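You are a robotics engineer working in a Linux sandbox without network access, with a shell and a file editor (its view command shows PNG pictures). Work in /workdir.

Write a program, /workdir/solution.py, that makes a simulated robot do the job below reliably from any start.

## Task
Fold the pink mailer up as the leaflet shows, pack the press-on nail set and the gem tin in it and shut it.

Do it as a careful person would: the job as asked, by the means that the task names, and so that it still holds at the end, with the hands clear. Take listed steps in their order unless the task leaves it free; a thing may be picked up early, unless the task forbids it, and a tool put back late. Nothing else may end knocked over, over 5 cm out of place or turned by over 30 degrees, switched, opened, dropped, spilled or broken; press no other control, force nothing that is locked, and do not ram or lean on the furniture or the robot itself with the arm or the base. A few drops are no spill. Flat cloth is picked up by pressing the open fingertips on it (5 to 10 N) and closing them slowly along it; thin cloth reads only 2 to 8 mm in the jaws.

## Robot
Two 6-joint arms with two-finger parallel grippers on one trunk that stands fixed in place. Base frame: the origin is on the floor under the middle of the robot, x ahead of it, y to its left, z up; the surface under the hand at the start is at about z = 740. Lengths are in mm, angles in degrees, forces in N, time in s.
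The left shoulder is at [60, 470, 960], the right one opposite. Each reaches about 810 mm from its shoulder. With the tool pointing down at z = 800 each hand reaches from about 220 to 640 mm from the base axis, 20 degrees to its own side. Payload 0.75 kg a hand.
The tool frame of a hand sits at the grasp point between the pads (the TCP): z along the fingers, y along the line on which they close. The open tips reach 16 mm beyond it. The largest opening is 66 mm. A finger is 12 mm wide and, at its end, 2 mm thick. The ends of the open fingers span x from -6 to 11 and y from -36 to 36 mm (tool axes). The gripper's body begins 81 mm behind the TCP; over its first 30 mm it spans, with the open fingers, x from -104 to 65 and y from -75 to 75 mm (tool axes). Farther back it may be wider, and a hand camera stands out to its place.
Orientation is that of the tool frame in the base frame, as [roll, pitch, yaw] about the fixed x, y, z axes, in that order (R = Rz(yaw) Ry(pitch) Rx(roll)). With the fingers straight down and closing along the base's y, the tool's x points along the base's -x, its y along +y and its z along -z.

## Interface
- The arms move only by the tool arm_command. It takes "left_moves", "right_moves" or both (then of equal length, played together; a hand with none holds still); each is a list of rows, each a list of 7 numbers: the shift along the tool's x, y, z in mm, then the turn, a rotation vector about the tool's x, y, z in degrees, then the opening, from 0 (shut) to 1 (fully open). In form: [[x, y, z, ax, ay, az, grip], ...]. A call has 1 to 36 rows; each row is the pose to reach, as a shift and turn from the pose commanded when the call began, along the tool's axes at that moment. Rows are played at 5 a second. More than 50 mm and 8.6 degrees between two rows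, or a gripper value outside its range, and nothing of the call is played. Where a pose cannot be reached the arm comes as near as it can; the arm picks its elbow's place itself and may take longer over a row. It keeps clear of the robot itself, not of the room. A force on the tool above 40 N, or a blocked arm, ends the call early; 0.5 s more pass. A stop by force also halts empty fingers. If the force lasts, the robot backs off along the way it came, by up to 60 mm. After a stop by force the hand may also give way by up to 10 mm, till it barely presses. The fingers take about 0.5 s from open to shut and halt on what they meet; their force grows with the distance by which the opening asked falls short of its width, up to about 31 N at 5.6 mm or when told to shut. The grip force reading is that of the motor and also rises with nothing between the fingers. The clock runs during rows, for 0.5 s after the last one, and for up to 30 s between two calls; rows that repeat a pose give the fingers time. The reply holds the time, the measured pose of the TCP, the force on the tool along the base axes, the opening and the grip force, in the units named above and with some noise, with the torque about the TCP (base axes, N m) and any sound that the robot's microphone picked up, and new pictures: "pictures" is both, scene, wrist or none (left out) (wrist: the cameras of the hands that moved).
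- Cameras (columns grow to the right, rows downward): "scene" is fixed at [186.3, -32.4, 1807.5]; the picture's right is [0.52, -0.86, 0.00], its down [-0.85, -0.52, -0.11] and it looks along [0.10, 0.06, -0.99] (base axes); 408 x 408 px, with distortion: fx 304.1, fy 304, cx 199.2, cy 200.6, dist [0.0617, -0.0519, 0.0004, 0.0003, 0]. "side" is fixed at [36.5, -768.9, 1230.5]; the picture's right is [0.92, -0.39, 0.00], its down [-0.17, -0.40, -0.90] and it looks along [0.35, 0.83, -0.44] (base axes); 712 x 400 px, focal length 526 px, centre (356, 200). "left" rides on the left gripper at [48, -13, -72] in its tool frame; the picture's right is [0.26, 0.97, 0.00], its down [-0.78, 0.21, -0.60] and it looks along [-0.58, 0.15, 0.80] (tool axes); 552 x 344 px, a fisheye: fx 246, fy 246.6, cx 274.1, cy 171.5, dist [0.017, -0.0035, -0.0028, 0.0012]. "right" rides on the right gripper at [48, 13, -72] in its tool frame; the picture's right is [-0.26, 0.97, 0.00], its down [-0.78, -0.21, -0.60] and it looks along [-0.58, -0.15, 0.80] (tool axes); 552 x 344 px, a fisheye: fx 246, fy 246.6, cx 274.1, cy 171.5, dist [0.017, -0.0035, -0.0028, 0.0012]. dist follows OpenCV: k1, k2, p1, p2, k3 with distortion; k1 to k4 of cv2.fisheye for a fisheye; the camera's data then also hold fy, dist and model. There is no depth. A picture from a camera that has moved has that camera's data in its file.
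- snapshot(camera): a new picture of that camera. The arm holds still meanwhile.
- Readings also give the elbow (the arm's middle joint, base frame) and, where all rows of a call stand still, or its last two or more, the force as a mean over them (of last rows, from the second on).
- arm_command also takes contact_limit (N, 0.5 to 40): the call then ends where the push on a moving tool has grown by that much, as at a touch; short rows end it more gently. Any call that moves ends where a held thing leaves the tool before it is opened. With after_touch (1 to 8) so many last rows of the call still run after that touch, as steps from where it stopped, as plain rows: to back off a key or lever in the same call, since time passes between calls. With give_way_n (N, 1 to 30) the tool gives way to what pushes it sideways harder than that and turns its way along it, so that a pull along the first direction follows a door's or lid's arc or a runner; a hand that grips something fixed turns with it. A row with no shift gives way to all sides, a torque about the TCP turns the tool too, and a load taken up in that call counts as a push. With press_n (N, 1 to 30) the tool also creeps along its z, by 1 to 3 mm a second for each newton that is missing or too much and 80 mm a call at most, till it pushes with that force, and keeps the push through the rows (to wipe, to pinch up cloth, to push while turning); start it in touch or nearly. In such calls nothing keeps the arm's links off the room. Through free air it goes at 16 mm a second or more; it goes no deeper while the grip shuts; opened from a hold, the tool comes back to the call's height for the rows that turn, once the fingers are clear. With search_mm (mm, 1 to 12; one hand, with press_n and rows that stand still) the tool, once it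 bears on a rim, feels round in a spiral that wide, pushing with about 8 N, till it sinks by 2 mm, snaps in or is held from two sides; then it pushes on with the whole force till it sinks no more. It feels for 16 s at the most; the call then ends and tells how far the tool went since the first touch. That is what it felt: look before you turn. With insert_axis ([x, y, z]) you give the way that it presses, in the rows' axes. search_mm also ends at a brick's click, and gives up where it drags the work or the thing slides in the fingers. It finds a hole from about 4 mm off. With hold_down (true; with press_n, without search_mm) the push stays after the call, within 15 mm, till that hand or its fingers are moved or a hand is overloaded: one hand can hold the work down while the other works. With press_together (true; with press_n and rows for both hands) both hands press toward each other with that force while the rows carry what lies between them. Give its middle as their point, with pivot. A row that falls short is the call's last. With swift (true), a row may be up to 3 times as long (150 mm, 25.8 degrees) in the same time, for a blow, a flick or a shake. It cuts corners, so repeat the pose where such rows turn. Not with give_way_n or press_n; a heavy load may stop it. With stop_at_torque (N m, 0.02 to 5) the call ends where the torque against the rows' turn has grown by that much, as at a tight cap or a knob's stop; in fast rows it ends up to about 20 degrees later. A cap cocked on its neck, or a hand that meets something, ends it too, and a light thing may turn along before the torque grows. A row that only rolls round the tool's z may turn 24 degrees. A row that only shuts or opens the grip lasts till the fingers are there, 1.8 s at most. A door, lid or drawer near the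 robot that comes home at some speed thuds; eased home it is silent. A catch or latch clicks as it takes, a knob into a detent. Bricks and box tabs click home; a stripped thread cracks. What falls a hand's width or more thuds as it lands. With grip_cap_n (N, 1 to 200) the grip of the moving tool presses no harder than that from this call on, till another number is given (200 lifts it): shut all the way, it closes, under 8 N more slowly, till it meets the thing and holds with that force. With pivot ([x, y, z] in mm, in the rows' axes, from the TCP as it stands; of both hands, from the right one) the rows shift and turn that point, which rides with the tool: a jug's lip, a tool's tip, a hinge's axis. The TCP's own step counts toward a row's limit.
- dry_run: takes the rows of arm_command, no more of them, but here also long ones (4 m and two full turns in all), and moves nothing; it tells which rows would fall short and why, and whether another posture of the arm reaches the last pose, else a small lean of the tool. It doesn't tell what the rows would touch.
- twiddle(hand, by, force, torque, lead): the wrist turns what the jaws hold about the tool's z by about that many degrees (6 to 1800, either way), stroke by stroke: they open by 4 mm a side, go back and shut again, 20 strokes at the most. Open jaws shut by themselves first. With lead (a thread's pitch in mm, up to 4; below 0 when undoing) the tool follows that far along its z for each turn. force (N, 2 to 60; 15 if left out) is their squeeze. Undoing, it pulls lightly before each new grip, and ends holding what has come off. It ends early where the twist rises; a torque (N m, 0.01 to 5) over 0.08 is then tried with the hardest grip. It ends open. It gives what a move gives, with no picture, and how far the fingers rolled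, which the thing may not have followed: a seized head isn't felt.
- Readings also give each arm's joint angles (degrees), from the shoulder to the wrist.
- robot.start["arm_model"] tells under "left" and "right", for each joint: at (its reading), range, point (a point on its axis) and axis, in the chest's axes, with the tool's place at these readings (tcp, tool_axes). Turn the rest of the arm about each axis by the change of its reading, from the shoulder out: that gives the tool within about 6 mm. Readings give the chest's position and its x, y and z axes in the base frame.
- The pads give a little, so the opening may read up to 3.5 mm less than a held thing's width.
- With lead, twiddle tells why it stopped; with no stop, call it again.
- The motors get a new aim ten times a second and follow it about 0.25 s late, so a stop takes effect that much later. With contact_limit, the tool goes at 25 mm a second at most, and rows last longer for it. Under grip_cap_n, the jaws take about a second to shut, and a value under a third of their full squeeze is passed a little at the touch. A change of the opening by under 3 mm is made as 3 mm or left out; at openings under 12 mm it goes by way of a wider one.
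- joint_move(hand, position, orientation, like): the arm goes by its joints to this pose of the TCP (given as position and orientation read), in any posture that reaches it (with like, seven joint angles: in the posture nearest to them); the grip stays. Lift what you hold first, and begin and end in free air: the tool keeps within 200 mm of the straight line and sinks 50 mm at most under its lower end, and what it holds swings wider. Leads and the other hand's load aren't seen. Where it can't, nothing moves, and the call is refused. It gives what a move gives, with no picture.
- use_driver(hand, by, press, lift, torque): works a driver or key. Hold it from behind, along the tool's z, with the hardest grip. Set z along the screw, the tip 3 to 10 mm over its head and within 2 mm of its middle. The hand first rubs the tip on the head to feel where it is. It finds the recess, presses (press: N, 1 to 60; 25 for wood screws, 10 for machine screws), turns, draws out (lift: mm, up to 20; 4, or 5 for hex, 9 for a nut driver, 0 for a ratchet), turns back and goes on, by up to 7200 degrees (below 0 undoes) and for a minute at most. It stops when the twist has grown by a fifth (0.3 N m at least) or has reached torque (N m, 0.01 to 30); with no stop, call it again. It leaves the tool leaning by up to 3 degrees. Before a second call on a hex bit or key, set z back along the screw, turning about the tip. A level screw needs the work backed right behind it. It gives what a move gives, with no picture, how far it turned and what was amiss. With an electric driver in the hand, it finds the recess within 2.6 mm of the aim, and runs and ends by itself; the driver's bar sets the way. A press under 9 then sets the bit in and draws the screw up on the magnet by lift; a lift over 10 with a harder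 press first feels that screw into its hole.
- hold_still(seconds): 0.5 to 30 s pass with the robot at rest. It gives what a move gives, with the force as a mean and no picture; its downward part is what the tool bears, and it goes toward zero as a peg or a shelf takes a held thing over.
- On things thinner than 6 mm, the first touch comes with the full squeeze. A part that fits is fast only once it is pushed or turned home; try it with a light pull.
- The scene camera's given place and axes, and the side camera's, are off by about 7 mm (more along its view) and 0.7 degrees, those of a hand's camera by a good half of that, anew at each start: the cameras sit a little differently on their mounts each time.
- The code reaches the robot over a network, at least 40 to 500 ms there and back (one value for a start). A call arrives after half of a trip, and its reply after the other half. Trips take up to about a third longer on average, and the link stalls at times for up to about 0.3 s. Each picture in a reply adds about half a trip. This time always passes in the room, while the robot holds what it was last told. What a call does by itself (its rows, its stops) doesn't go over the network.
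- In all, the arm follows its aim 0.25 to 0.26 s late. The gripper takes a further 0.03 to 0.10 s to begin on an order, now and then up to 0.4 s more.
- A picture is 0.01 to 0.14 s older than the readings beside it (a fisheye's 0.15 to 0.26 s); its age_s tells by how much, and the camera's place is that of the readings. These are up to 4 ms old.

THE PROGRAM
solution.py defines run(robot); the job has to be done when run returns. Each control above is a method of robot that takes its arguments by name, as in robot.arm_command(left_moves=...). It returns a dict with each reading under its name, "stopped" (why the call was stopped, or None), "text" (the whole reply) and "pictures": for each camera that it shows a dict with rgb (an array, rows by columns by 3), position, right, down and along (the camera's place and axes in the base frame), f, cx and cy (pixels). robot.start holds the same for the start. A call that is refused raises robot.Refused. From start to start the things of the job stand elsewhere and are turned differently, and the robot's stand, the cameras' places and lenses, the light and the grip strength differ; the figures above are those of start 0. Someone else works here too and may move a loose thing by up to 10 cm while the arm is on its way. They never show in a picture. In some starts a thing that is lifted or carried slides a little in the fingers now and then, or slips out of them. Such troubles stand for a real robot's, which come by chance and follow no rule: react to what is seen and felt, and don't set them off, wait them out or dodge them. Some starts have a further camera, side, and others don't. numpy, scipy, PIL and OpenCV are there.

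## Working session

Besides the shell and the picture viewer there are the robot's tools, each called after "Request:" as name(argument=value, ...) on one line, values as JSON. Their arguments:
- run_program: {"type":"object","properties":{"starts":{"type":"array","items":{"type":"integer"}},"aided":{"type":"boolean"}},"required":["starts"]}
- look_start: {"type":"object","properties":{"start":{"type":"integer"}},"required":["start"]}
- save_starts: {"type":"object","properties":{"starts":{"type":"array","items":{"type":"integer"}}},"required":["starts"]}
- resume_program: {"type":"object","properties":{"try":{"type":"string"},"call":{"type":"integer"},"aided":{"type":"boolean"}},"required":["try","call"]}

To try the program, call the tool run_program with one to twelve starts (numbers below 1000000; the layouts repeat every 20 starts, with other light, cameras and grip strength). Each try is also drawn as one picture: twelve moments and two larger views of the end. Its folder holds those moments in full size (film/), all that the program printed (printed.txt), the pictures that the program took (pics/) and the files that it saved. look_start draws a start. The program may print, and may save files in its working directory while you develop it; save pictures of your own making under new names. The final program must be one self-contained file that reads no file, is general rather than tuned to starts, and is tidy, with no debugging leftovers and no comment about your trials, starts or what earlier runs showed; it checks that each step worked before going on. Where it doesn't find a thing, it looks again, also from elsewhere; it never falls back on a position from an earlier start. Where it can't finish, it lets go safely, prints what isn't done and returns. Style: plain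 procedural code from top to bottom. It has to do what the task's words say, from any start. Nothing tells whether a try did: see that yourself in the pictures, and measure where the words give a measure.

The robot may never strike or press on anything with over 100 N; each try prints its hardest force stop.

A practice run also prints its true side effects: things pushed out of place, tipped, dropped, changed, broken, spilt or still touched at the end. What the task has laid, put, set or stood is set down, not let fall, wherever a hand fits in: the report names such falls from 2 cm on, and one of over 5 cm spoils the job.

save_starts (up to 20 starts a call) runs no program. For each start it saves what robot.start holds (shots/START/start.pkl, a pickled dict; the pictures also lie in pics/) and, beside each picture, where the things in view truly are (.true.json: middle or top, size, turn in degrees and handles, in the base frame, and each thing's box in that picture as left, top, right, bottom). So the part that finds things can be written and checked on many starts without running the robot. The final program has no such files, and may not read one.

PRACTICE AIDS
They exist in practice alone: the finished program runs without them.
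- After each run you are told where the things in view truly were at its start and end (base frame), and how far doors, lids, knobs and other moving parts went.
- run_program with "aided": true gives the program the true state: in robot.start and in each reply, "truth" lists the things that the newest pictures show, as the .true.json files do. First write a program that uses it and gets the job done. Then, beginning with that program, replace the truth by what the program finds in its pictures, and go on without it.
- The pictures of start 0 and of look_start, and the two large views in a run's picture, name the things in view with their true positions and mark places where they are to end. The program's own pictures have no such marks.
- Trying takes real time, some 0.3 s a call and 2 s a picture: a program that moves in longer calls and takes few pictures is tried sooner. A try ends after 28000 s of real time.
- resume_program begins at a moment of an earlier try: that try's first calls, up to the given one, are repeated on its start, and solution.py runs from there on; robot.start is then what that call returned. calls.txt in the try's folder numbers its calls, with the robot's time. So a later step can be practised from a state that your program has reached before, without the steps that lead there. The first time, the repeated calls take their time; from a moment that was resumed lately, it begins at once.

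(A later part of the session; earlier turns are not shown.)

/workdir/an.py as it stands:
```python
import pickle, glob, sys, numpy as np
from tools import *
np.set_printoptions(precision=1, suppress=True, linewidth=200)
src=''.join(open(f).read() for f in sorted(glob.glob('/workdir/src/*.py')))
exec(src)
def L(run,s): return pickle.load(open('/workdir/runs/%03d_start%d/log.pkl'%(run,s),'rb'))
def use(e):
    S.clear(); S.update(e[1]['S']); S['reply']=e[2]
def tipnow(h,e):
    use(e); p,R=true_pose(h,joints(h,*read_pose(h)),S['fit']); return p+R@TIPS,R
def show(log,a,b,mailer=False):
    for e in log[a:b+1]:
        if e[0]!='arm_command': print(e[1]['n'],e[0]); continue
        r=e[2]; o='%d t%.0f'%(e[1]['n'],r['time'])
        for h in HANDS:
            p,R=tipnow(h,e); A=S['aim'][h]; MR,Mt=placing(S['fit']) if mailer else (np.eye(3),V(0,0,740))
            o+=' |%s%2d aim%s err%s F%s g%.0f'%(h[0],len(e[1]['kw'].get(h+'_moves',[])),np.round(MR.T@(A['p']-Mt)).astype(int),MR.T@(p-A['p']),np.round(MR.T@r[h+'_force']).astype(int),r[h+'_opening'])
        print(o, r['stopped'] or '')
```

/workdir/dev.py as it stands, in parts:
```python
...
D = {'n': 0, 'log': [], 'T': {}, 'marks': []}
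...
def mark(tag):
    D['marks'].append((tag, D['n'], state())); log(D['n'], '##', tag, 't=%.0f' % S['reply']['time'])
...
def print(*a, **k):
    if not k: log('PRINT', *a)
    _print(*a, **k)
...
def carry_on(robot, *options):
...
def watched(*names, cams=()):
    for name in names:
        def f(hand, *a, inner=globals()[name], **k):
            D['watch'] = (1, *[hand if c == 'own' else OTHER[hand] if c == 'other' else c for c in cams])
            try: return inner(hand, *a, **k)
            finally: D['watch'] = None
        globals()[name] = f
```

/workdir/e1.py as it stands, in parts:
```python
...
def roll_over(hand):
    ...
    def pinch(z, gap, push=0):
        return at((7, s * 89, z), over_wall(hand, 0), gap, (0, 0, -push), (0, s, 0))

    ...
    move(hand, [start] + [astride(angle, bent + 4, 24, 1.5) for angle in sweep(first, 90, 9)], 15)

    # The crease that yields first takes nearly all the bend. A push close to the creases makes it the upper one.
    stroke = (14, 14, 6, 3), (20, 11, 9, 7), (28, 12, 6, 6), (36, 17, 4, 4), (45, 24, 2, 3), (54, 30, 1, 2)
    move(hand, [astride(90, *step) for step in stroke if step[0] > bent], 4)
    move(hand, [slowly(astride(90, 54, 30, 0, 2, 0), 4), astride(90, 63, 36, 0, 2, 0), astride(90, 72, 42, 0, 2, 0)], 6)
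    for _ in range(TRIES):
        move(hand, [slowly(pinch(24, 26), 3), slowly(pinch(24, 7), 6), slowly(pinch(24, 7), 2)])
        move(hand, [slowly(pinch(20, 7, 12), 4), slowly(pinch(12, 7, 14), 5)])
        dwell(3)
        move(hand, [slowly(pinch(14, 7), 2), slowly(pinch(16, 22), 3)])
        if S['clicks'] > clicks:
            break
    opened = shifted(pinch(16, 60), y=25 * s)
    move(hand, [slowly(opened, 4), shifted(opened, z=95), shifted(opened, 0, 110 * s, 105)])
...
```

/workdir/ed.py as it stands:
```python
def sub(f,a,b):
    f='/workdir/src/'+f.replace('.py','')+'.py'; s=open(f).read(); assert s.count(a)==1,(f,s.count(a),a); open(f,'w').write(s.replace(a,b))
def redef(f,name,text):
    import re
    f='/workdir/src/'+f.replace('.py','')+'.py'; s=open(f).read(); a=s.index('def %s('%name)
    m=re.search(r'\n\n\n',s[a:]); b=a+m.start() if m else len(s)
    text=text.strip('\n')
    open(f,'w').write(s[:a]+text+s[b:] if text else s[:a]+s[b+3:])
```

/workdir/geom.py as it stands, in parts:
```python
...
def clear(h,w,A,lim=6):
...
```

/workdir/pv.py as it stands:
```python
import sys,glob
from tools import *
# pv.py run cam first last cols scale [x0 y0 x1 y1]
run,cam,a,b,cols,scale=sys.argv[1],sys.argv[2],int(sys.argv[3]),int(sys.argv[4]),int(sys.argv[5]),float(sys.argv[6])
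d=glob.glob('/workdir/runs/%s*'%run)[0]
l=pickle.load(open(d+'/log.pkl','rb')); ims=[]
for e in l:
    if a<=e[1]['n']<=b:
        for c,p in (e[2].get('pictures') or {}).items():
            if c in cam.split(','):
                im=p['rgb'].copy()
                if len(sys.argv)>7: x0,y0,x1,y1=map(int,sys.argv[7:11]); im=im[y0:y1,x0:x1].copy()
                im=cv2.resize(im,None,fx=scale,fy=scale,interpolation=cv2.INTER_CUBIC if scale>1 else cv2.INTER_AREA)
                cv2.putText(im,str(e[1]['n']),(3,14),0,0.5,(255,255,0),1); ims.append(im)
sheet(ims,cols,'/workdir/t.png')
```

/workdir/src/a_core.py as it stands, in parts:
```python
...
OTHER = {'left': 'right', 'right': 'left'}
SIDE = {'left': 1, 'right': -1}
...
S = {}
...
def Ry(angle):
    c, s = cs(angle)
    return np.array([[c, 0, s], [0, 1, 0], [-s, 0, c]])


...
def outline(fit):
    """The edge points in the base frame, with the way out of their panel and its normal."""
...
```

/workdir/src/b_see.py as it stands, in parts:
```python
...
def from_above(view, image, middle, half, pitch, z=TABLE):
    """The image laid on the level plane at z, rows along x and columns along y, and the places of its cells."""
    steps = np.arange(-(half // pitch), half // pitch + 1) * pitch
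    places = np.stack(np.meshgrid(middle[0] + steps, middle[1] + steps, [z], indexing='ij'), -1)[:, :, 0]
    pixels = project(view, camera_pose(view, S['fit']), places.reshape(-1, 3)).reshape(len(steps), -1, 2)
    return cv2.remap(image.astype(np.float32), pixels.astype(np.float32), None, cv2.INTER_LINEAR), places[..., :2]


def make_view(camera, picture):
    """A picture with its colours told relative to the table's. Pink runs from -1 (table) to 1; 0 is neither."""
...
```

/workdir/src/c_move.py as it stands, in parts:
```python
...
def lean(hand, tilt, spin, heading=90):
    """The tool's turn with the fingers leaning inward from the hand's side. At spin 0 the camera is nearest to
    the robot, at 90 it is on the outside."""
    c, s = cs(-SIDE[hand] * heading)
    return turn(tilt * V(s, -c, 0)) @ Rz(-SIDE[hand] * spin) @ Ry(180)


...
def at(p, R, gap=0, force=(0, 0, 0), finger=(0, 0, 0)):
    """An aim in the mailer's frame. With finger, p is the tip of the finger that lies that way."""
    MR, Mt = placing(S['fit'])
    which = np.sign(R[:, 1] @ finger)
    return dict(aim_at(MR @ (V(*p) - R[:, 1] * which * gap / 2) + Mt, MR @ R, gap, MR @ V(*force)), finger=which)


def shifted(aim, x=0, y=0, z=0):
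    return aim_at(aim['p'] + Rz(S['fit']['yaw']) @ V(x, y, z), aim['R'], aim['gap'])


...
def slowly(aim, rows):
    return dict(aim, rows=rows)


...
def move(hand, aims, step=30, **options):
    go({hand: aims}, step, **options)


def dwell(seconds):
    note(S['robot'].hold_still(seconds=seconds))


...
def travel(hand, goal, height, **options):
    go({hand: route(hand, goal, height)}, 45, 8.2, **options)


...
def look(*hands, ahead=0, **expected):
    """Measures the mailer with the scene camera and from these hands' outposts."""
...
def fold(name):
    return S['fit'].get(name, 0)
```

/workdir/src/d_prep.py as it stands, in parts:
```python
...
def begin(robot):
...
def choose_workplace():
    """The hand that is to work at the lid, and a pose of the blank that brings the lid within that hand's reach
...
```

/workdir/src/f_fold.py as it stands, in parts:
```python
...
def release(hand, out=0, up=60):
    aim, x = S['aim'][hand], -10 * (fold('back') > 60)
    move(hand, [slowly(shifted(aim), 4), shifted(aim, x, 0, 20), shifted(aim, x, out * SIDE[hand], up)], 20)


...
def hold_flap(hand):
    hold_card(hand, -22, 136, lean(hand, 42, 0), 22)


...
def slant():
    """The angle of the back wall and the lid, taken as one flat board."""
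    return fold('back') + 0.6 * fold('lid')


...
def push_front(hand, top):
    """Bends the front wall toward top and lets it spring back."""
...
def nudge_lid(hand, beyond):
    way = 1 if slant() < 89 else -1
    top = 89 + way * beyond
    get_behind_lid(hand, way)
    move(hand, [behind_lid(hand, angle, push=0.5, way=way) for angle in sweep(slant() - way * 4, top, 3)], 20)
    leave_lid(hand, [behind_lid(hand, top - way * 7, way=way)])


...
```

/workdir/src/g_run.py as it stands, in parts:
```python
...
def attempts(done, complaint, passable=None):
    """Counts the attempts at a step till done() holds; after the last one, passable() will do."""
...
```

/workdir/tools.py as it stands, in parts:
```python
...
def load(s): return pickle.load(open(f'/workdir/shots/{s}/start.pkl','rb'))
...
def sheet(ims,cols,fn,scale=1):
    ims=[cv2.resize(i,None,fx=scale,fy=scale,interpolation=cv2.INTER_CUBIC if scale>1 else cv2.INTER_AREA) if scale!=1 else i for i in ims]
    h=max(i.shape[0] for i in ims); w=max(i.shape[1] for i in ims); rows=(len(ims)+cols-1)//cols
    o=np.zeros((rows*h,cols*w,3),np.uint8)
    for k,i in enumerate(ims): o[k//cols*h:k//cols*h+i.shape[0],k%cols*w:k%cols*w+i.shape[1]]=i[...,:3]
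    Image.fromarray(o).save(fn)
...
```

View /workdir/t.png

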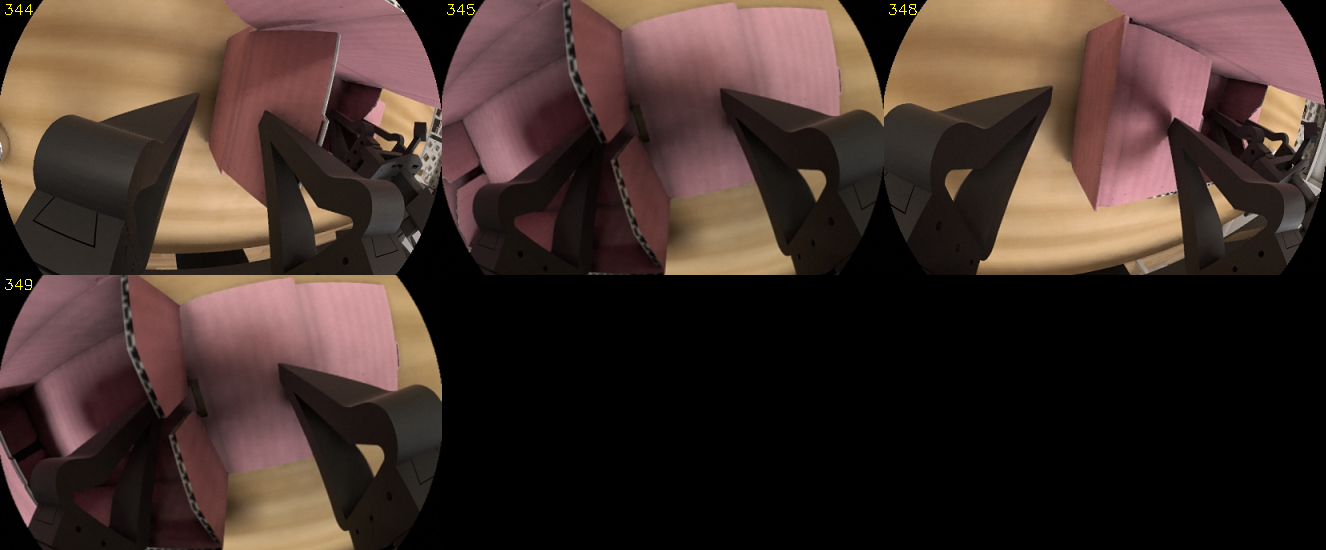

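```bash
cd /workdir && cat > t1.py <<'E'
from ed import *
redef('f_fold','stand_upright','''
def square_front(hand):
    """Pinches the front wall, which sets it parallel to the pads."""
    astride = at((-51.5, 15 * SIDE[hand], 14), Ry(-1.5) @ lean(hand, 15, -90), 66)
    travel(hand, astride, 90)
    move(hand, [slowly(dict(astride, gap=0), 6), slowly(dict(astride, gap=0), 4), slowly(astride, 4), shifted(astride, z=80)])


def stand_upright(hand):
    """Rights the front and the back wall. If they lean out, the ears block the side walls; if they lean in, the
    front wall's top edge and the lid's wings do."""
    hold_flap(OTHER[hand])
    look(hand)
    for attempt in attempts(lambda: 87.3 < slant() < 91, 'the back wall is not upright', lambda: 85 < slant() < 92):
        nudge_lid(hand, 1 + attempt)
        look(hand, back=89, lid=0)
    for _ in attempts(lambda: fold('front') > 62, 'the front wall leans out'):
        push_front(hand, 96)
        look(hand, front=89)
    square_front(hand)
    look(hand, front=89)
    release(OTHER[hand], 60)
''')
E
python3 t1.py; cat > x2.py <<'E'
def main(robot):
    watched('roll_over',cams=('own',))
    D['until']='pack nail set'
    real_roll=roll_over
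    def once(hand):
        c=S['clicks']; real_roll(hand)
        if S['clicks']==c: D['fails']=D.get('fails',0)+1
        if D.get('fails',0)>1: mark('stop'); raise KeyboardInterrupt
    globals()['roll_over']=once
    carry_on(robot,('079_start0',244),('079_start13',252),('079_start7',249),('079_start18',271),('079_start9',301))
E
./mk x2.py; ls runs | tail -8
```

```text
079_start13
079_start18
079_start2
079_start7
079_start9
080_start0
081_start0
082_start0
```

Request:
resume_program(try="079_start0", call=244, aided=true)

```text
start 0: the program ran to its end; ended at 977 s after 153 calls; force stops 0; side effects: none; picture: runs/083_start0/film.png
truly, at the start (base frame, mm): pink mailer middle [415.0, 143.0, 741.0], turned -91.0 degrees; press-on nail set middle [307.0, -295.0, 748.0], turned -49.0 degrees; pink mailer inside top [419.0, 143.0, 743.0], turned -91.0 degrees; gem tin middle [323.0, 345.0, 748.0], turned -101.0 degrees; pink mailer left inner wall middle [417.0, 326.0, 741.0], turned to -0.0 degrees (shut 90.0, open 0.0); pink mailer left wall top middle [417.0, 294.0, 741.0], turned to -0.0 degrees (shut 90.0, open 0.0); pink mailer left outer wall middle [416.0, 261.0, 741.0], turned to -0.0 degrees (shut 90.0, open 0.0); pink mailer left front ear middle [337.0, 251.0, 741.0], turned to -0.0 degrees (shut 90.0, open 0.0); pink mailer left back ear middle [496.0, 249.0, 741.0], turned to 0.0 degrees (shut 90.0, open 0.0); pink mailer front wall middle [334.0, 144.0, 741.0], turned to 0.0 degrees (shut 90.0, open 0.0); pink mailer right front ear middle [333.0, 37.0, 741.0], turned to -0.0 degrees (shut 90.0, open 0.0); pink mailer left lid wing middle [577.0, 239.0, 741.0], turned to 0.0 degrees (shut 90.0, open 0.0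); pink mailer back wall middle [496.0, 142.0, 741.0], turned to -0.0 degrees (shut 90.0, open 0.0); pink mailer right inner wall middle [412.0, -40.0, 741.0], turned to -0.0 degrees (shut 90.0, open 0.0); pink mailer right wall top middle [412.0, -8.0, 741.0], turned to -0.0 degrees (shut 90.0, open 0.0); pink mailer right outer wall middle [413.0, 25.0, 741.0], turned to -0.0 degrees (shut 90.0, open 0.0)
truly, at the end (base frame, mm): pink mailer middle [400.0, -2.0, 742.0], turned -90.0 degrees; press-on nail set middle [307.0, -321.0, 748.0], turned -49.0 degrees; pink mailer inside top [404.0, -2.0, 743.0], turned -90.0 degrees; gem tin middle [323.0, 345.0, 748.0], turned -101.0 degrees; pink mailer left lid wing middle [453.0, 97.0, 851.0], turned to 0.7 degrees (shut 90.0, open 0.0); pink mailer right lid wing middle [454.0, -100.0, 851.0], turned to -1.2 degrees (shut 90.0, open 0.0); pink mailer right wall top middle [400.0, -87.0, 800.0], turned to 94.8 degrees (shut 90.0, open 0.0); pink mailer left wall top middle [400.0, 83.0, 800.0], turned to 94.4 degrees (shut 90.0, open 0.0); pink mailer right outer wall middle [400.0, -90.0, 771.0], turned to 89.5 degrees (shut 90.0, open 0.0); pink mailer left outer wall middle [400.0, 87.0, 771.0], turned to 89.6 degrees (shut 90.0, open 0.0); pink mailer right front ear middle [371.0, -87.0, 770.0], turned to 89.4 degrees (shut 90.0, open 0.0); pink mailer right inner wall middle [400.0, -83.0, 771.0], turned to 84.5 degrees (shut 90.0, open 0.0); pink mailer left inner wall middle [400.0, 80.0, 771.0], turned to 84.8 degrees (shut 90.0, open 0.0); pink mailer right back ear middle [429.0, -87.0, 770.0], turned to 89.4 degrees (shut 90.0, open 0.0); pink mailer left back ear middle [429.0, 83.0, 770.0], turned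 to 89.9 degrees (shut 90.0, open 0.0); pink mailer left front ear middle [371.0, 83.0, 770.0], turned to 89.9 degrees (shut 90.0, open 0.0)
truly, parts that move: pink mailer left inner wall turns from 90 (shut) to 0 (open) degrees: -0 at the start, -1.6 to 111.2 on the way, 84.8 at the end; pink mailer left wall top turns from 90 (shut) to 0 (open) degrees: -0 at the start, -0 to 98.2 on the way, 94.4 at the end; pink mailer left outer wall turns from 90 (shut) to 0 (open) degrees: -0 at the start, -0 to 90.5 on the way, 89.6 at the end; pink mailer left front ear turns from 90 (shut) to 0 (open) degrees: -0 at the start, -0 to 99 on the way, 89.9 at the end; pink mailer left back ear turns from 90 (shut) to 0 (open) degrees: 0 at the start, 0 to 100.2 on the way, 89.9 at the end; pink mailer front wall turns from 90 (shut) to 0 (open) degrees: 0 at the start, 0 to 89.4 on the way, 89.4 at the end; pink mailer right front ear turns from 90 (shut) to 0 (open) degrees: -0 at the start, -0 to 100.2 on the way, 89.4 at the end; pink mailer left lid wing turns from 90 (shut) to 0 (open) degrees: 0 at the start, 0 to 0.8 on the way, 0.7 at the end
```

Request:
resume_program(try="079_start13", call=252, aided=true)

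```text
start 13: the program ran to its end; ended at 990 s after 153 calls; force stops 0; side effects: none; picture: runs/084_start13/film.png
truly, at the start (base frame, mm): pink mailer middle [343.0, 93.0, 741.0], turned -115.0 degrees; press-on nail set middle [286.0, -244.0, 748.0], turned -100.0 degrees; pink mailer inside top [347.0, 92.0, 743.0], turned -115.0 degrees; gem tin middle [284.0, 370.0, 748.0], turned -77.0 degrees; pink mailer left inner wall middle [421.0, 259.0, 741.0], turned to -0.0 degrees (shut 90.0, open 0.0); pink mailer left wall top middle [408.0, 230.0, 741.0], turned to -0.0 degrees (shut 90.0, open 0.0); pink mailer right outer wall middle [293.0, -13.0, 741.0], turned to -0.0 degrees (shut 90.0, open 0.0); pink mailer right wall top middle [279.0, -43.0, 741.0], turned to -0.0 degrees (shut 90.0, open 0.0); pink mailer right inner wall middle [265.0, -72.0, 741.0], turned to -0.0 degrees (shut 90.0, open 0.0); pink mailer right front ear middle [225.0, 30.0, 741.0], turned to -0.0 degrees (shut 90.0, open 0.0); pink mailer left outer wall middle [394.0, 200.0, 741.0], turned to -0.0 degrees (shut 90.0, open 0.0); pink mailer right back ear middle [369.0, -38.0, 741.0], turned to 0.0 degrees (shut 90.0, open 0.0); pink mailer left front ear middle [317.0, 225.0, 741.0], turned to -0.0 degrees (shut 90.0, open 0.0); purple towel middle [568.0, 564.0, 763.0], its own corners [[490.0, 628.0, 743.0], [562.0, 511.0, 742.0], [679.0, 507.0, 743.0], [534.0, 646.0, 751.0]], 25% lying open; pink mailer front wall middle [270.0, 128.0, 741.0], turned to 0.0 degrees (shut 90.0, open 0.0); pink mailer back wall middle [417.0, 59.0, 741.0], turned to -0.0 degrees (shut 90.0, open 0.0)
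truly, at the end (base frame, mm): pink mailer middle [404.0, -2.0, 741.0], turned -91.0 degrees; press-on nail set middle [310.0, -288.0, 748.0], turned -100.0 degrees; pink mailer inside top [408.0, -2.0, 743.0], turned -91.0 degrees; gem tin middle [284.0, 370.0, 748.0], turned -77.0 degrees; pink mailer left lid wing middle [458.0, 96.0, 851.0], turned to 0.7 degrees (shut 90.0, open 0.0); pink mailer right lid wing middle [457.0, -101.0, 851.0], turned to -1.2 degrees (shut 90.0, open 0.0); pink mailer left wall top middle [405.0, 83.0, 800.0], turned to 94.7 degrees (shut 90.0, open 0.0); pink mailer right wall top middle [403.0, -87.0, 800.0], turned to 94.4 degrees (shut 90.0, open 0.0); pink mailer left outer wall middle [405.0, 86.0, 771.0], turned to 89.6 degrees (shut 90.0, open 0.0); pink mailer right outer wall middle [403.0, -91.0, 771.0], turned to 89.6 degrees (shut 90.0, open 0.0); pink mailer left back ear middle [434.0, 82.0, 770.0], turned to 90.0 degrees (shut 90.0, open 0.0); pink mailer left inner wall middle [405.0, 79.0, 771.0], turned to 84.6 degrees (shut 90.0, open 0.0); pink mailer left front ear middle [376.0, 83.0, 770.0], turned to 90.0 degrees (shut 90.0, open 0.0); pink mailer right inner wall middle [403.0, -84.0, 771.0], turned to 84.9 degrees (shut 90.0, open 0.0); pink mailer right front ear middle [374.0, -87.0, 770.0], turned to 89.7 degrees (shut 90.0, open 0.0); pink mailer right back ear middle [433.0, -88.0, 770.0], turned to 89.7 degrees (shut 90.0, open 0.0)
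truly, parts that move: pink mailer left inner wall turns from 90 (shut) to 0 (open) degrees: -0 at the start, -1.6 to 109.1 on the way, 84.6 at the end; pink mailer left wall top turns from 90 (shut) to 0 (open) degrees: -0 at the start, -0 to 98.3 on the way, 94.7 at the end; pink mailer right outer wall turns from 90 (shut) to 0 (open) degrees: -0 at the start, -0 to 90.7 on the way, 89.6 at the end; pink mailer right wall top turns from 90 (shut) to 0 (open) degrees: -0 at the start, -0.1 to 98.9 on the way, 94.4 at the end; pink mailer right inner wall turns from 90 (shut) to 0 (open) degrees: -0 at the start, -0 to 109.6 on the way, 84.9 at the end; pink mailer right front ear turns from 90 (shut) to 0 (open) degrees: -0 at the start, -62 to 168.9 on the way, 89.7 at the end; pink mailer left outer wall turns from 90 (shut) to 0 (open) degrees: -0 at the start, -0 to 90.7 on the way, 89.6 at the end; pink mailer right back ear turns from 90 (shut) to 0 (open) degrees: 0 at the start, -68.7 to 172 on the way, 89.7 at the end
```

```bash
cd /workdir; ./lgw 083 | grep -v ' see '; ./lg 083 | grep ' f=' | head -4; ./lgw 084| grep -v ' see '; ./lg 084 | grep ' f=' | head -4
```

```text
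resume 079_start0 244
244 ## fold_side left t=672
297 w L(2 229 25) e(-0 2 1) F(2 -0 4) | low=38 lwt=8
300 w L(3 103 87) e(-0 1 -1) F(-5 8 2) | low=89 lwt=13 liw=5
303 w L(6 86 47) e(-1 2 -1) F(-5 7 5) | low=90 lwt=95 liw=9
306 w L(8 74 28) e(1 2 -1) F(-5 7 5) | low=89 lwt=98 liw=46
309 w L(9 85 26) e(2 -0 2) F(3 -8 -2) | low=90 lwt=69 liw=111
310 heard: click
312 w L(10 85 24) e(3 -0 12) F(-5 5 29) | low=90 lwt=81 liw=99
316 w L(9 83 14) e(2 5 -2) F(-5 10 3) | low=90 lwt=85 liw=94
319 w L(10 197 120) e(3 3 -1) F(5 -7 -3) | low=90 lwt=85 liw=94
330 ## fold_side right t=856
354 w R(-0 -227 32) e(-2 1 1) F(1 0 3) | row=37 rwt=10 riw=8
357 w R(0 -99 86) e(-3 0 0) F(-6 -9 2) | row=91 rwt=16 riw=12
360 w R(3 -83 48) e(-4 2 -1) F(-6 -8 4) | row=91 rwt=82 riw=18
363 w R(7 -73 31) e(-0 -1 2) F(-6 -9 6) | row=91 rwt=99 riw=39
366 w R(8 -82 28) e(1 3 4) F(7 9 -2) | row=89 rwt=88 riw=77
369 w R(8 -82 28) e(1 4 16) F(-7 -6 34) | row=90 rwt=82 riw=83
373 w R(7 -79 18) e(-0 -1 2) F(-3 -5 4) | row=90 rwt=86 riw=77
376 w R(5 -86 19) e(-2 -0 -5) F(7 12 -2) | row=90 rwt=71 riw=109
377 heard: click
379 w R(6 -86 13) e(-1 -1 1) F(-1 -2 19) | row=90 rwt=81 riw=99
383 w R(7 -80 16) e(-0 -2 -0) F(-6 -9 3) | row=90 rwt=83 riw=96
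386 w R(6 -194 121) e(-1 -0 -0) F(7 8 -3) | row=90 rwt=83 riw=96
397 ## pack nail set t=976
261 see sl (397 1 1)e(1.6 3.6 0.2) f=88/88 rbe=96/100 d0.01
297 w L(2 229 25) e(-0 2 1) F(2 -0 4) | f=88 b=90 lfe=98 lbe=100 low=38 lwt=8 rfe=100 rbe=100 | (397 -1 741) 1.0
300 w L(3 103 87) e(-0 1 -1) F(-5 8 2) | f=88 b=90 lfe=98 lbe=100 low=89 lwt=13 liw=5 rfe=100 rbe=100 | (397 -1 741) 1.0
303 w L(6 86 47) e(-1 2 -1) F(-5 7 5) | f=88 b=90 lfe=99 lbe=100 low=90 lwt=95 liw=9 rfe=100 rbe=100 | (397 -1 741) 1.0
resume 079_start13 252
252 ## fold_side left t=682
305 w L(2 227 27) e(0 -0 1) F(2 -1 3) | low=38 lwt=9
308 w L(4 103 85) e(0 2 -2) F(-6 9 2) | low=90 lwt=14 liw=5
311 w L(7 86 46) e(-0 1 -3) F(-6 8 5) | low=91 lwt=97 liw=9
314 w L(9 75 27) e(2 2 -2) F(-4 7 5) | low=89 lwt=98 liw=47
317 w L(10 85 25) e(3 -0 1) F(6 -10 -1) | low=90 lwt=71 liw=109
318 heard: click
320 w L(11 85 22) e(4 -0 10) F(-6 7 30) | low=90 lwt=83 liw=98
324 w L(11 83 13) e(4 5 -3) F(-5 9 3) | low=90 lwt=87 liw=92
327 w L(8 195 120) e(1 1 -1) F(6 -8 -3) | low=90 lwt=87 liw=92
338 ## fold_side right t=868
362 w R(-1 -226 33) e(-3 1 2) F(3 -0 2) | row=37 rwt=10 riw=6
365 w R(1 -99 87) e(-3 0 1) F(-6 -9 1) | row=90 rwt=14 riw=8
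368 w R(2 -82 49) e(-5 3 0) F(-7 -8 4) | row=91 rwt=83 riw=15
371 w R(4 -70 31) e(-3 2 2) F(-5 -8 5) | row=91 rwt=99 riw=37
374 w R(5 -79 28) e(-2 7 4) F(7 11 -3) | row=89 rwt=91 riw=72
377 w R(6 -79 28) e(-1 7 16) F(-8 -7 32) | row=90 rwt=85 riw=79
381 w R(5 -78 18) e(-2 -0 2) F(-7 -11 6) | row=89 rwt=86 riw=77
384 w R(3 -83 21) e(-4 3 -3) F(7 12 -3) | row=90 rwt=70 riw=110
385 heard: click
387 w R(4 -83 15) e(-3 3 3) F(-0 1 20) | row=90 rwt=82 riw=98
391 w R(6 -79 16) e(-1 -1 0) F(-7 -11 2) | row=90 rwt=84 riw=95
394 w R(6 -192 121) e(-1 2 -0) F(7 7 -3) | row=90 rwt=84 riw=95
405 ## pack nail set t=989
269 see sl (398 -0 1)e(-0.8 0.6 -0.3) f=87/88 lbe=97/100 d0.01
305 w L(2 227 27) e(0 -0 1) F(2 -1 3) | f=88 b=89 lfe=98 lbe=100 low=38 lwt=9 rfe=98 rbe=100 | (400 -1 741) 1.0
308 w L(4 103 85) e(0 2 -2) F(-6 9 2) | f=88 b=89 lfe=98 lbe=100 low=90 lwt=14 liw=5 rfe=98 rbe=100 | (400 -1 741) 1.0
311 w L(7 86 46) e(-0 1 -3) F(-6 8 5) | f=88 b=89 lfe=99 lbe=100 low=91 lwt=97 liw=9 rfe=98 rbe=100 | (400 -1 741) 1.0
```

```bash
cd /workdir && cat > t1.py <<'E'
from ed import *
sub('f_fold','''        move(hand, [slowly(pinch(20, 7, 12), 4), slowly(pinch(12, 7, 14), 5)])
        dwell(3)
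        move(hand, [slowly(pinch(14, 7), 2), slowly(pinch(16, 22), 3)])
''','''        if S['reply'][hand + '_opening'] < 12:
            move(hand, [slowly(pinch(20, 7, 12), 4), slowly(pinch(13, 7, 13), 5)])
            dwell(3)
        move(hand, [slowly(pinch(14, 7), 2), slowly(pinch(16, 22), 3)])
''')
E
./lg 079_start2; cat > t2.py <<'E'
from an import *
l=L(79,2)
show(l,90,112,True)
E
python3 t2.py
```

```text
== 079_start2
0 ## lay_out  t=0
26 cal (308 -18 11)e(1.3 1.0 -0.7)
29 item s nail (297 -291 748) e(3.1 2.8)a-1
31 item s gem  (262 343 748) e(5.3 3.9)
35 see slr (308 -18 11)e(0.9 0.9 -0.7) d0.01
42 see slr (363 22 -4)e(1.5 0.4 -0.0) d0.01
49 see slr (369 32 -9)e(1.1 0.5 -0.6) d0.01
89 cal (369 32 -9)e(1.3 0.5 -0.6)
89 ## start_creases right t=220
94 see sl (369 31 -9)e(1.1 0.4 -0.6) d0.01
105 see sl (368 31 -9)e(1.5 0.7 -0.7) f=-1/1 b=1/4 l=0/-4 d0.01
111 see sl (373 30 -8)e(4.8 -0.7 -0.4) TILT10 f=9/1 b=-0/10 d0.03
122 see sl (370 32 -9)e(1.7 1.0 -0.3) f=-0/1 b=1/4 l=0/-4 d0.01
128 see sl (374 31 -9)e(3.9 -0.3 0.1) TILT10 f=9/1 b=-0/10 d0.03
139 see sl (371 32 -10)e(1.8 0.6 -0.6) f=-0/1 b=1/4 l=0/-4 d0.01
145 see sl (375 31 -9)e(4.0 -0.2 -0.0) TILT10 f=9/1 b=-0/10 d0.03
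156 see sl (371 31 -9)e(1.2 0.2 -0.4) f=-0/1 b=1/4 l=0/-4 d0.01
PRINT The job is not finished: the back crease does not bend.
90 t225 |l 0 aim[-25 369 190] err[-4.5  1.6  0.7] F[2 0 0] g66 |r21 aim[ 78 -30  26] err[0.7 0.1 0.9] F[2 3 3] g0 
91 t228 |l 0 aim[-25 369 190] err[-4.5  1.6  0.8] F[ 1 -1 -1] g66 |r11 aim[ 78 -30   4] err[-0.5 -1.1 -2.6] F[-3 -3 20] g0 
92 t230 |l10 aim[  0 240 135] err[-0.  -2.6 -0.1] F[-8  1  1] g66 |r 0 aim[ 78 -30   4] err[-0.5 -1.1 -2.7] F[-3 -4 22] g0 
93 snapshot
94 snapshot
95 t239 |l36 aim[-85  30  20] err[0.6 1.6 3.4] F[ 2 -1  4] g66 |r 0 aim[ 78 -30   4] err[-0.4 -1.1 -2.7] F[-1 -1 20] g0 
96 t240 |l 5 aim[-85  30   1] err[-1.9  4.2  3. ] F[-2  4 18] g66 |r 0 aim[ 78 -30   4] err[-0.3 -1.2 -2.8] F[ 0 -2 21] g0 
97 t244 |l15 aim[-78  30   9] err[ 1.8  3.5 -0.9] F[-3 -4 -8] g66 |r15 aim[ 78 -30   4] err[-0.3 -1.4 -2.7] F[ 6  1 20] g0 
98 t249 |l22 aim[-14  30 135] err[ 0.5  3.8 -2.7] F[-15   9   6] g66 |r22 aim[ 78 -30   4] err[-0.1 -1.4 -2.4] F[ 5  2 22] g0 
99 t252 |l12 aim[-82  30  94] err[-1.   0.8 -1.1] F[ 0 -1 -5] g66 |r12 aim[ 78 -30   4] err[-0.4 -1.3 -2.5] F[ 4  4 24] g0 
100 t254 |l 0 aim[-82  30  94] err[-0.5  0.6 -0.4] F[ 1 -2 -5] g66 |r10 aim[ 78 -90  64] err[ 0.   0.2 -2. ] F[ 8 10 -4] g0 
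101 t256 |l 0 aim[-82  30  94] err[-0.1  0.2  0.1] F[ 0 -1 -5] g66 |r 8 aim[ 15 -32  26] err[-0.8  1.5  0.7] F[1 3 3] g0 
102 t259 |l 0 aim[-82  30  94] err[0.2 0.  0.9] F[ 0 -1 -4] g66 |r11 aim[ 15 -32   4] err[-1.9 -0.2 -2.5] F[ 1  1 20] g0 
103 t267 |l36 aim[  0 240 135] err[-3.8 -1.   0.8] F[ 8 -3 -2] g66 |r 0 aim[ 15 -32   4] err[-1.9 -0.2 -2.4] F[ 1  0 20] g0 
104 snapshot
105 snapshot
106 t270 |l 0 aim[  0 241 135] err[-3.9 -0.8  1. ] F[ 6 -2 -2] g66 |r10 aim[ 16 -91  64] err[-0.1 -1.1 -0.8] F[ 6  9 -4] g0 
107 t273 |l 0 aim[  0 241 135] err[-4.  -0.7  1.1] F[ 7 -2 -2] g66 |r10 aim[ 78 -30  26] err[ 0.5 -2.3 -2.7] F[2 2 2] g0 
108 t276 |l 0 aim[  0 241 135] err[-4.  -0.6  1.2] F[ 6 -1 -2] g66 |r11 aim[ 78 -30   4] err[ 0.1 -3.3 -2.7] F[-1 -2 23] g0 
109 t278 |l 5 aim[  0 240 135] err[-3.9  0.3  1.3] F[ 2 -1 -1] g66 |r 0 aim[ 78 -30   4] err[ 0.1 -3.3 -2.7] F[-2 -2 23] g0 
110 snapshot
111 snapshot
112 t286 |l36 aim[-87  30  20] err[0.2 0.7 2.4] F[ 0 -1  3] g66 |r 0 aim[ 74 -31   4] err[ 0.1 -3.3 -2.8] F[-1 -2 24] g0 
```

```bash
cd /workdir && ls runs/079_start2 runs/079_start2/film | head -40; grep -h "start_creases" -A6 runs/079_start{0,7,9,13,18}/log.txt | grep -E "see|##" | cut -c1-130; cat runs/079_start2/printed.txt | head
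```

```text
runs/079_start2:
calls.txt
film
film.png
log.pkl
log.txt
marks.pkl
pics
printed.txt
solution.py

runs/079_start2/film:
00_0s.png
01_21s.png
02_50s.png
03_71s.png
04_92s.png
05_112s.png
06_153s.png
07_197s.png
08_244s.png
09_315s.png
10_362s.png
11_420s.png
95 ## start_creases left t=236
100 see sr (389 14 9)e(2.3 3.8 0.6) d0.01
111 see sr (390 13 9)e(2.6 4.3 -0.2) f=-0/1 b=15/15 d0.01
117 see sl (390 13 9)e(1.7 4.4 -0.2) d0.00
127 see sr (395 7 7)e(2.5 3.6 0.6) f=10/11 b=16/16 d0.01
128 ## raise_front right t=328
133 see sr (395 6 7)e(2.3 3.9 0.7) d0.01
101 ## start_creases left t=241
106 see sr (390 13 8)e(-2.0 2.4 -0.0) d0.01
117 see sr (393 11 9)e(-1.3 2.6 0.2) f=-0/1 b=15/15 d0.00
123 see sl (393 11 9)e(-2.1 3.0 0.1) d0.00
133 see sr (396 6 7)e(-1.2 2.9 0.5) f=10/11 b=16/17 d0.00
134 ## raise_front right t=331
139 see sr (397 5 8)e(-2.0 2.8 0.5) d0.01
103 ## start_creases left t=255
108 see sr (385 24 7)e(-1.7 3.4 0.4) d0.01
119 see sr (384 25 7)e(-1.4 3.5 0.3) f=-0/1 b=16/16 d0.01
125 see sl (384 26 7)e(-1.7 4.0 0.5) d0.00
135 see sr (385 22 6)e(-2.2 3.5 0.2) f=8/9 b=17/17 d0.00
141 see sl (386 23 6)e(1.2 4.9 -0.2) TILT8 f=-3/8 b=28/17 d0.02
151 see sr (383 20 6)e(-1.5 3.7 0.1) f=13/15 b=17/17 d0.00
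103 ## start_creases left t=247
108 see sr (377 44 4)e(-0.4 0.9 0.1) d0.01
119 see sr (377 43 4)e(-0.7 1.1 0.3) f=-0/1 b=16/16 d0.00
125 see sl (377 43 4)e(-0.3 1.3 0.4) d0.00
135 see sr (381 36 2)e(-0.3 0.5 -0.4) f=10/11 b=15/15 d0.01
136 ## raise_front right t=339
141 see sr (381 36 2)e(-0.2 0.7 -0.4) d0.00
82 ## start_creases left t=232
87 see sr (385 19 8)e(2.1 3.4 0.5) d0.01
98 see sr (386 19 9)e(1.7 3.6 0.6) f=-1/1 b=16/16 d0.01
104 see sl (387 18 9)e(1.7 3.2 0.7) d0.00
114 see sr (389 14 7)e(2.5 3.1 1.1) f=9/12 b=17/17 d0.01
115 ## raise_front right t=337
120 see sr (389 14 7)e(1.7 3.8 1.1) d0.01
The job is not finished: the back crease does not bend.
```

```bash
cd /workdir && cat > t2.py <<'E'
from an import *
for s in (0,7,9,13,18,2):
    l=L(79,s)
    k=[i for i,e in enumerate(l) if e[0]=='arm_command' and len(e[1]['kw'].get('left_moves',[]))==22 and len(e[1]['kw'].get('right_moves',[]))==22 and 80<e[1]['n']<130]
    print(s); 
    if k: show(l,k[0]-2,k[0]+1,True)
E
python3 t2.py
```

```text
0
90 t218 |l 0 aim[ 69 379 190] err[-3.4  2.9  1.1] F[ 2 -2 -1] g66 |r17 aim[-29 -51 100] err[-1.3  3.  -1.1] F[11 10 -3] g66 
91 snapshot
92 t223 |l22 aim[ 69 379 190] err[-3.6  3.2  1.1] F[ 2 -2 -1] g66 |r22 aim[  74 -107   90] err[-1.4  0.7 -1.6] F[4 2 1] g66 
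93 snapshot
7
96 t223 |l 0 aim[ 64 380 190] err[-2.8  2.7 -0.1] F[ 3 -1 -1] g66 |r17 aim[-28 -51 100] err[-1.1  1.6 -0.7] F[12  9 -2] g66 
97 snapshot
98 t228 |l22 aim[ 64 380 190] err[-2.9  2.8  0.4] F[2 0 0] g66 |r22 aim[  75 -106   90] err[-1.5  0.1 -1. ] F[4 2 1] g66 
99 snapshot
9
79 t180 |l17 aim[-15  43 100] err[-0.6 -0.  -2.7] F[  7 -12  -3] g66 |r 0 aim[ -39 -422  190] err[-4.7 -1.   0.6] F[-2  0 -1] g66 
80 snapshot
81 t186 |l22 aim[99 69 90] err[ 0.7 -0.4 -1.2] F[ 1 -1  3] g66 |r22 aim[ -39 -422  190] err[-4.4 -1.   0.7] F[-2 -1  0] g66 
82 snapshot
13
80 t174 |l17 aim[-19  41 100] err[ 1.9  2.2 -4.1] F[ 6 -7 -4] g66 |r17 aim[  -6 -445  190] err[-4.9 -0.7  0.4] F[4 0 0] g66 
81 snapshot
82 t179 |l22 aim[93 74 90] err[ 1.2  1.3 -2.4] F[ 3 -2  2] g66 |r22 aim[  -6 -444  190] err[-5.  -0.9  0.3] F[4 1 0] g66 
83 snapshot
18
89 t255 |l 0 aim[78 31  4] err[-3.4  1.6 -2.5] F[-2  2 22] g0 |r 5 aim[-85 -30   1] err[-1.  -4.8  1.9] F[-2 -2 18] g66 
90 t258 |l15 aim[78 31  4] err[-3.4  1.6 -2.5] F[ 4  1 23] g0 |r15 aim[-78 -30   8] err[ 1.6 -1.9 -3.5] F[-7  3 -5] g66 
91 t264 |l22 aim[78 31  4] err[-2.6  1.7 -2.4] F[ 5 -1 22] g0 |r22 aim[-14 -30 134] err[ 1.4 -2.8 -2.8] F[-17 -14   6] g66 
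92 t267 |l12 aim[78 31  4] err[-2.9  1.6 -2.4] F[ 0  2 24] g0 |r12 aim[-82 -30  94] err[-1.5 -0.4 -3.5] F[ 0  1 -5] g66 
2
84 t202 |l 0 aim[-24 369 190] err[-4.4  1.1  0.4] F[3 0 0] g66 |r17 aim[ -8 -73 100] err[-0.5  0.6 -0.8] F[ 7 13 -2] g66 
85 snapshot
86 t207 |l22 aim[-25 369 190] err[-4.3  1.5  0.5] F[3 0 0] g66 |r22 aim[106 -97  90] err[ 0.5  0.5 -1.1] F[4 4 1] g66 
87 snapshot
```

```bash
cd /workdir && python3 pv.py 079_start2 left 93 111 3 0.8
```

```text
(no output)
```

View /workdir/t.png

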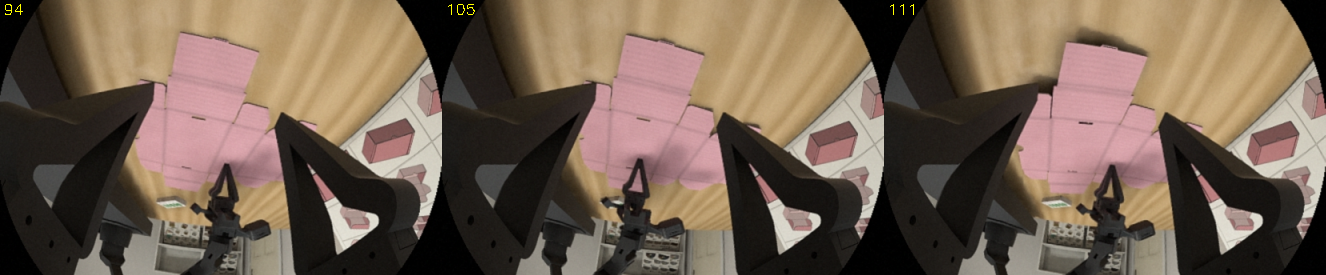

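View /workdir/runs/079_start2/film.png

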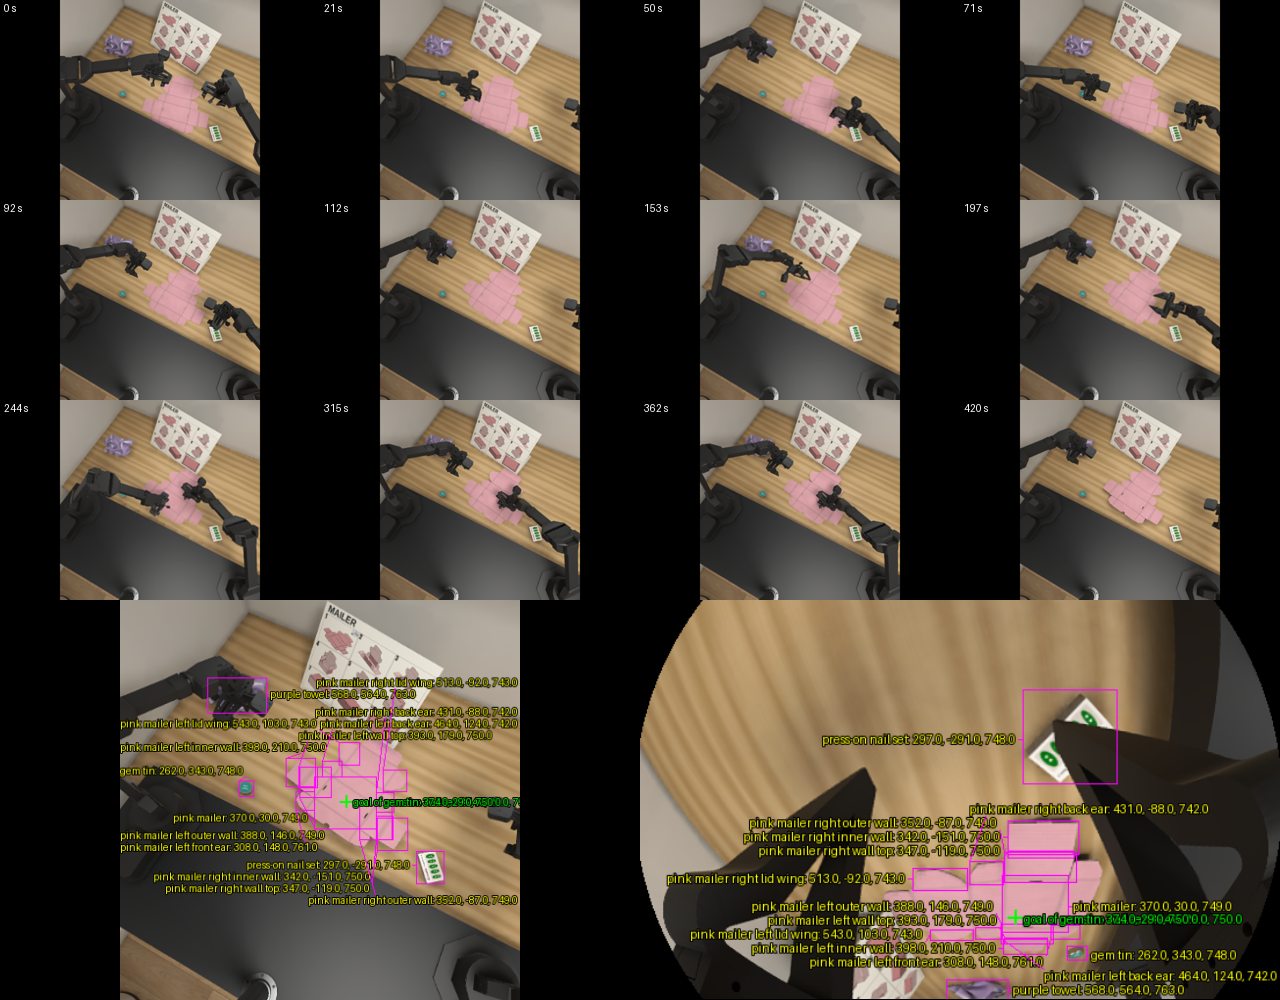

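```bash
cd /workdir && cat > t2.py <<'E'
from an import *
l=L(79,2)
ims=[]
for n in (27,104):
    e=[e for e in l if e[1]['n']==n][0]; use(e)
    v=make_view('scene',e[2]['pictures']['scene'])
    im,pl=from_above(v,v['rgb'],(520,0),300,1)
    w,_=from_above(v,v['white']&(v['light']>0.8),(520,0),300,1)
    im=im.astype(np.uint8); im2=im.copy(); im2[w>0.5]=(0,255,0)
    ims+= [im[::-1,::-1].copy()] + ([im2[::-1,::-1].copy()] if n==27 else [])
    if n==27:
        white, places = from_above(v, v['white'] & (v['light'] > 0.8), (700, 0), 360, 4)
        leaf = places[cv2.erode((white > 0.5).astype(np.uint8), np.ones((3, 3))) > 0]; leaf=leaf[leaf[:,0]>520]
        for y in range(-240,160,40): print(y, leaf[abs(leaf[:,1]-y)<6][:,0].min(initial=999), end='; ')
sheet(ims,3,'/workdir/t.png')
print([ (t['name'],t['centre'],t.get('yaw')) for t in l[0][2]['truth'] if 'mailer' not in t['name']])
E
python3 t2.py
```

```text
-240 948; -200 948; -160 948; -120 948; -80 952; -40 644; 0 640; 40 648; 80 656; 120 668; [('press-on nail set', [297.0, -291.0, 748.0], 38.0), ('gem tin', [262.0, 343.0, 748.0], -75.0)]
```

View /workdir/t.png

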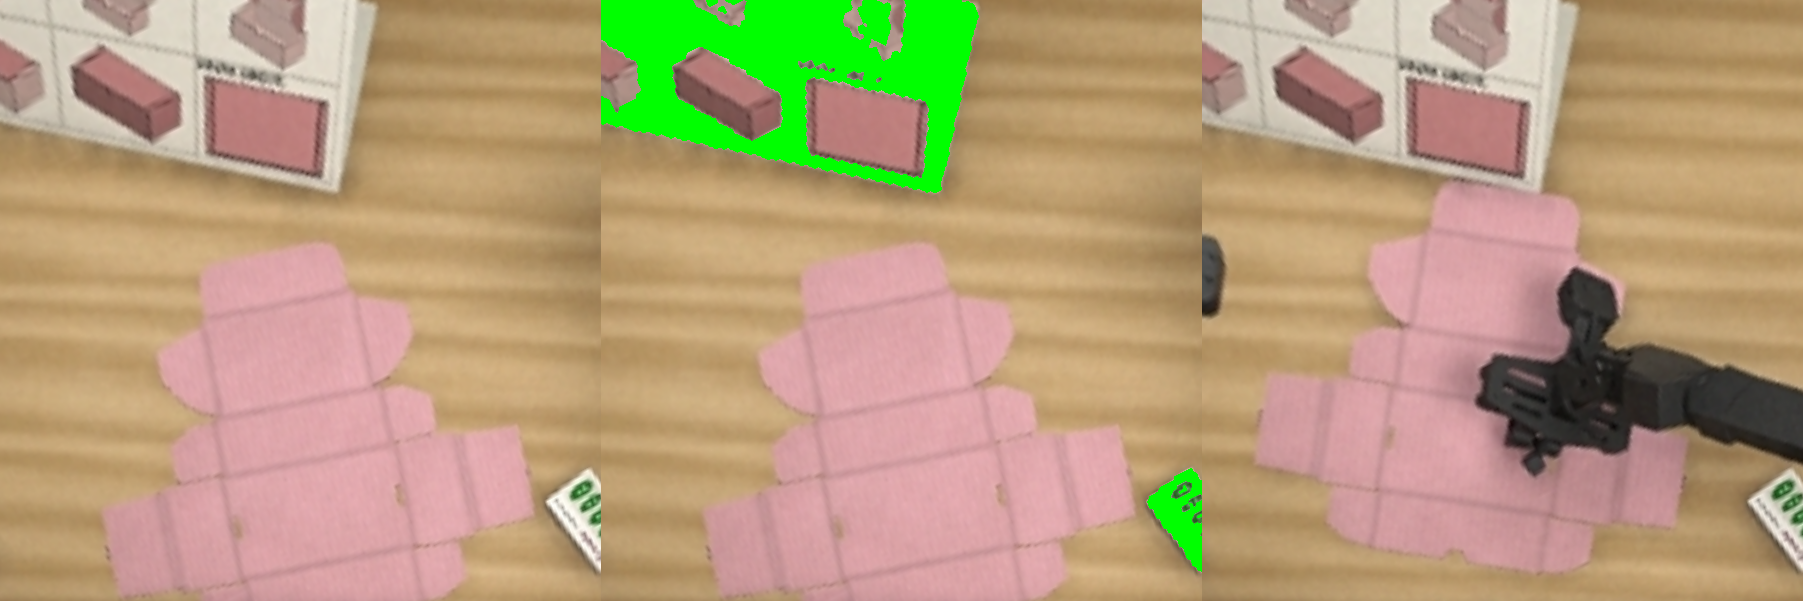

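```bash
cd /workdir && cat > t2.py <<'E'
from an import *
ims=[]
class Rb: pass
for s in range(20):
    st=pickle.load(open('shots/%d/start.pkl'%s,'rb')); rb=Rb(); rb.start=st; S.clear(); begin(rb)
    v=make_view('scene',st['pictures']['scene'])
    im,pl=from_above(v,v['rgb'],(600,0),420,3); im=im.astype(np.uint8)
    globals()['take']=lambda c: v
    hand,pose=choose_workplace()
    S['fit'].update(zip(('x','y','yaw'),pose))
    for p in outline(S['fit'])[0]:
        r,c=int(round((p[0]-600)/3+140)),int(round(p[1]/3+140))
        if 0<=r<281 and 0<=c<281: im[r,c]=(0,0,255)
    im=im[::-1,::-1][60:].copy(); cv2.putText(im,'%d %s %s'%(s,hand[0],pose.astype(int)),(3,14),0,0.5,(255,0,0),1); ims.append(im)
sheet(ims,5,'/workdir/t.png')
E
python3 t2.py
```

```text
Traceback (most recent call last):
  File "/workdir/t2.py", line 9, in <module>
    hand,pose=choose_workplace()
              ~~~~~~~~~~~~~~~~^^
  File "<string>", line 701, in choose_workplace
  File "<string>", line 277, in take
AttributeError: 'Rb' object has no attribute 'snapshot'
```

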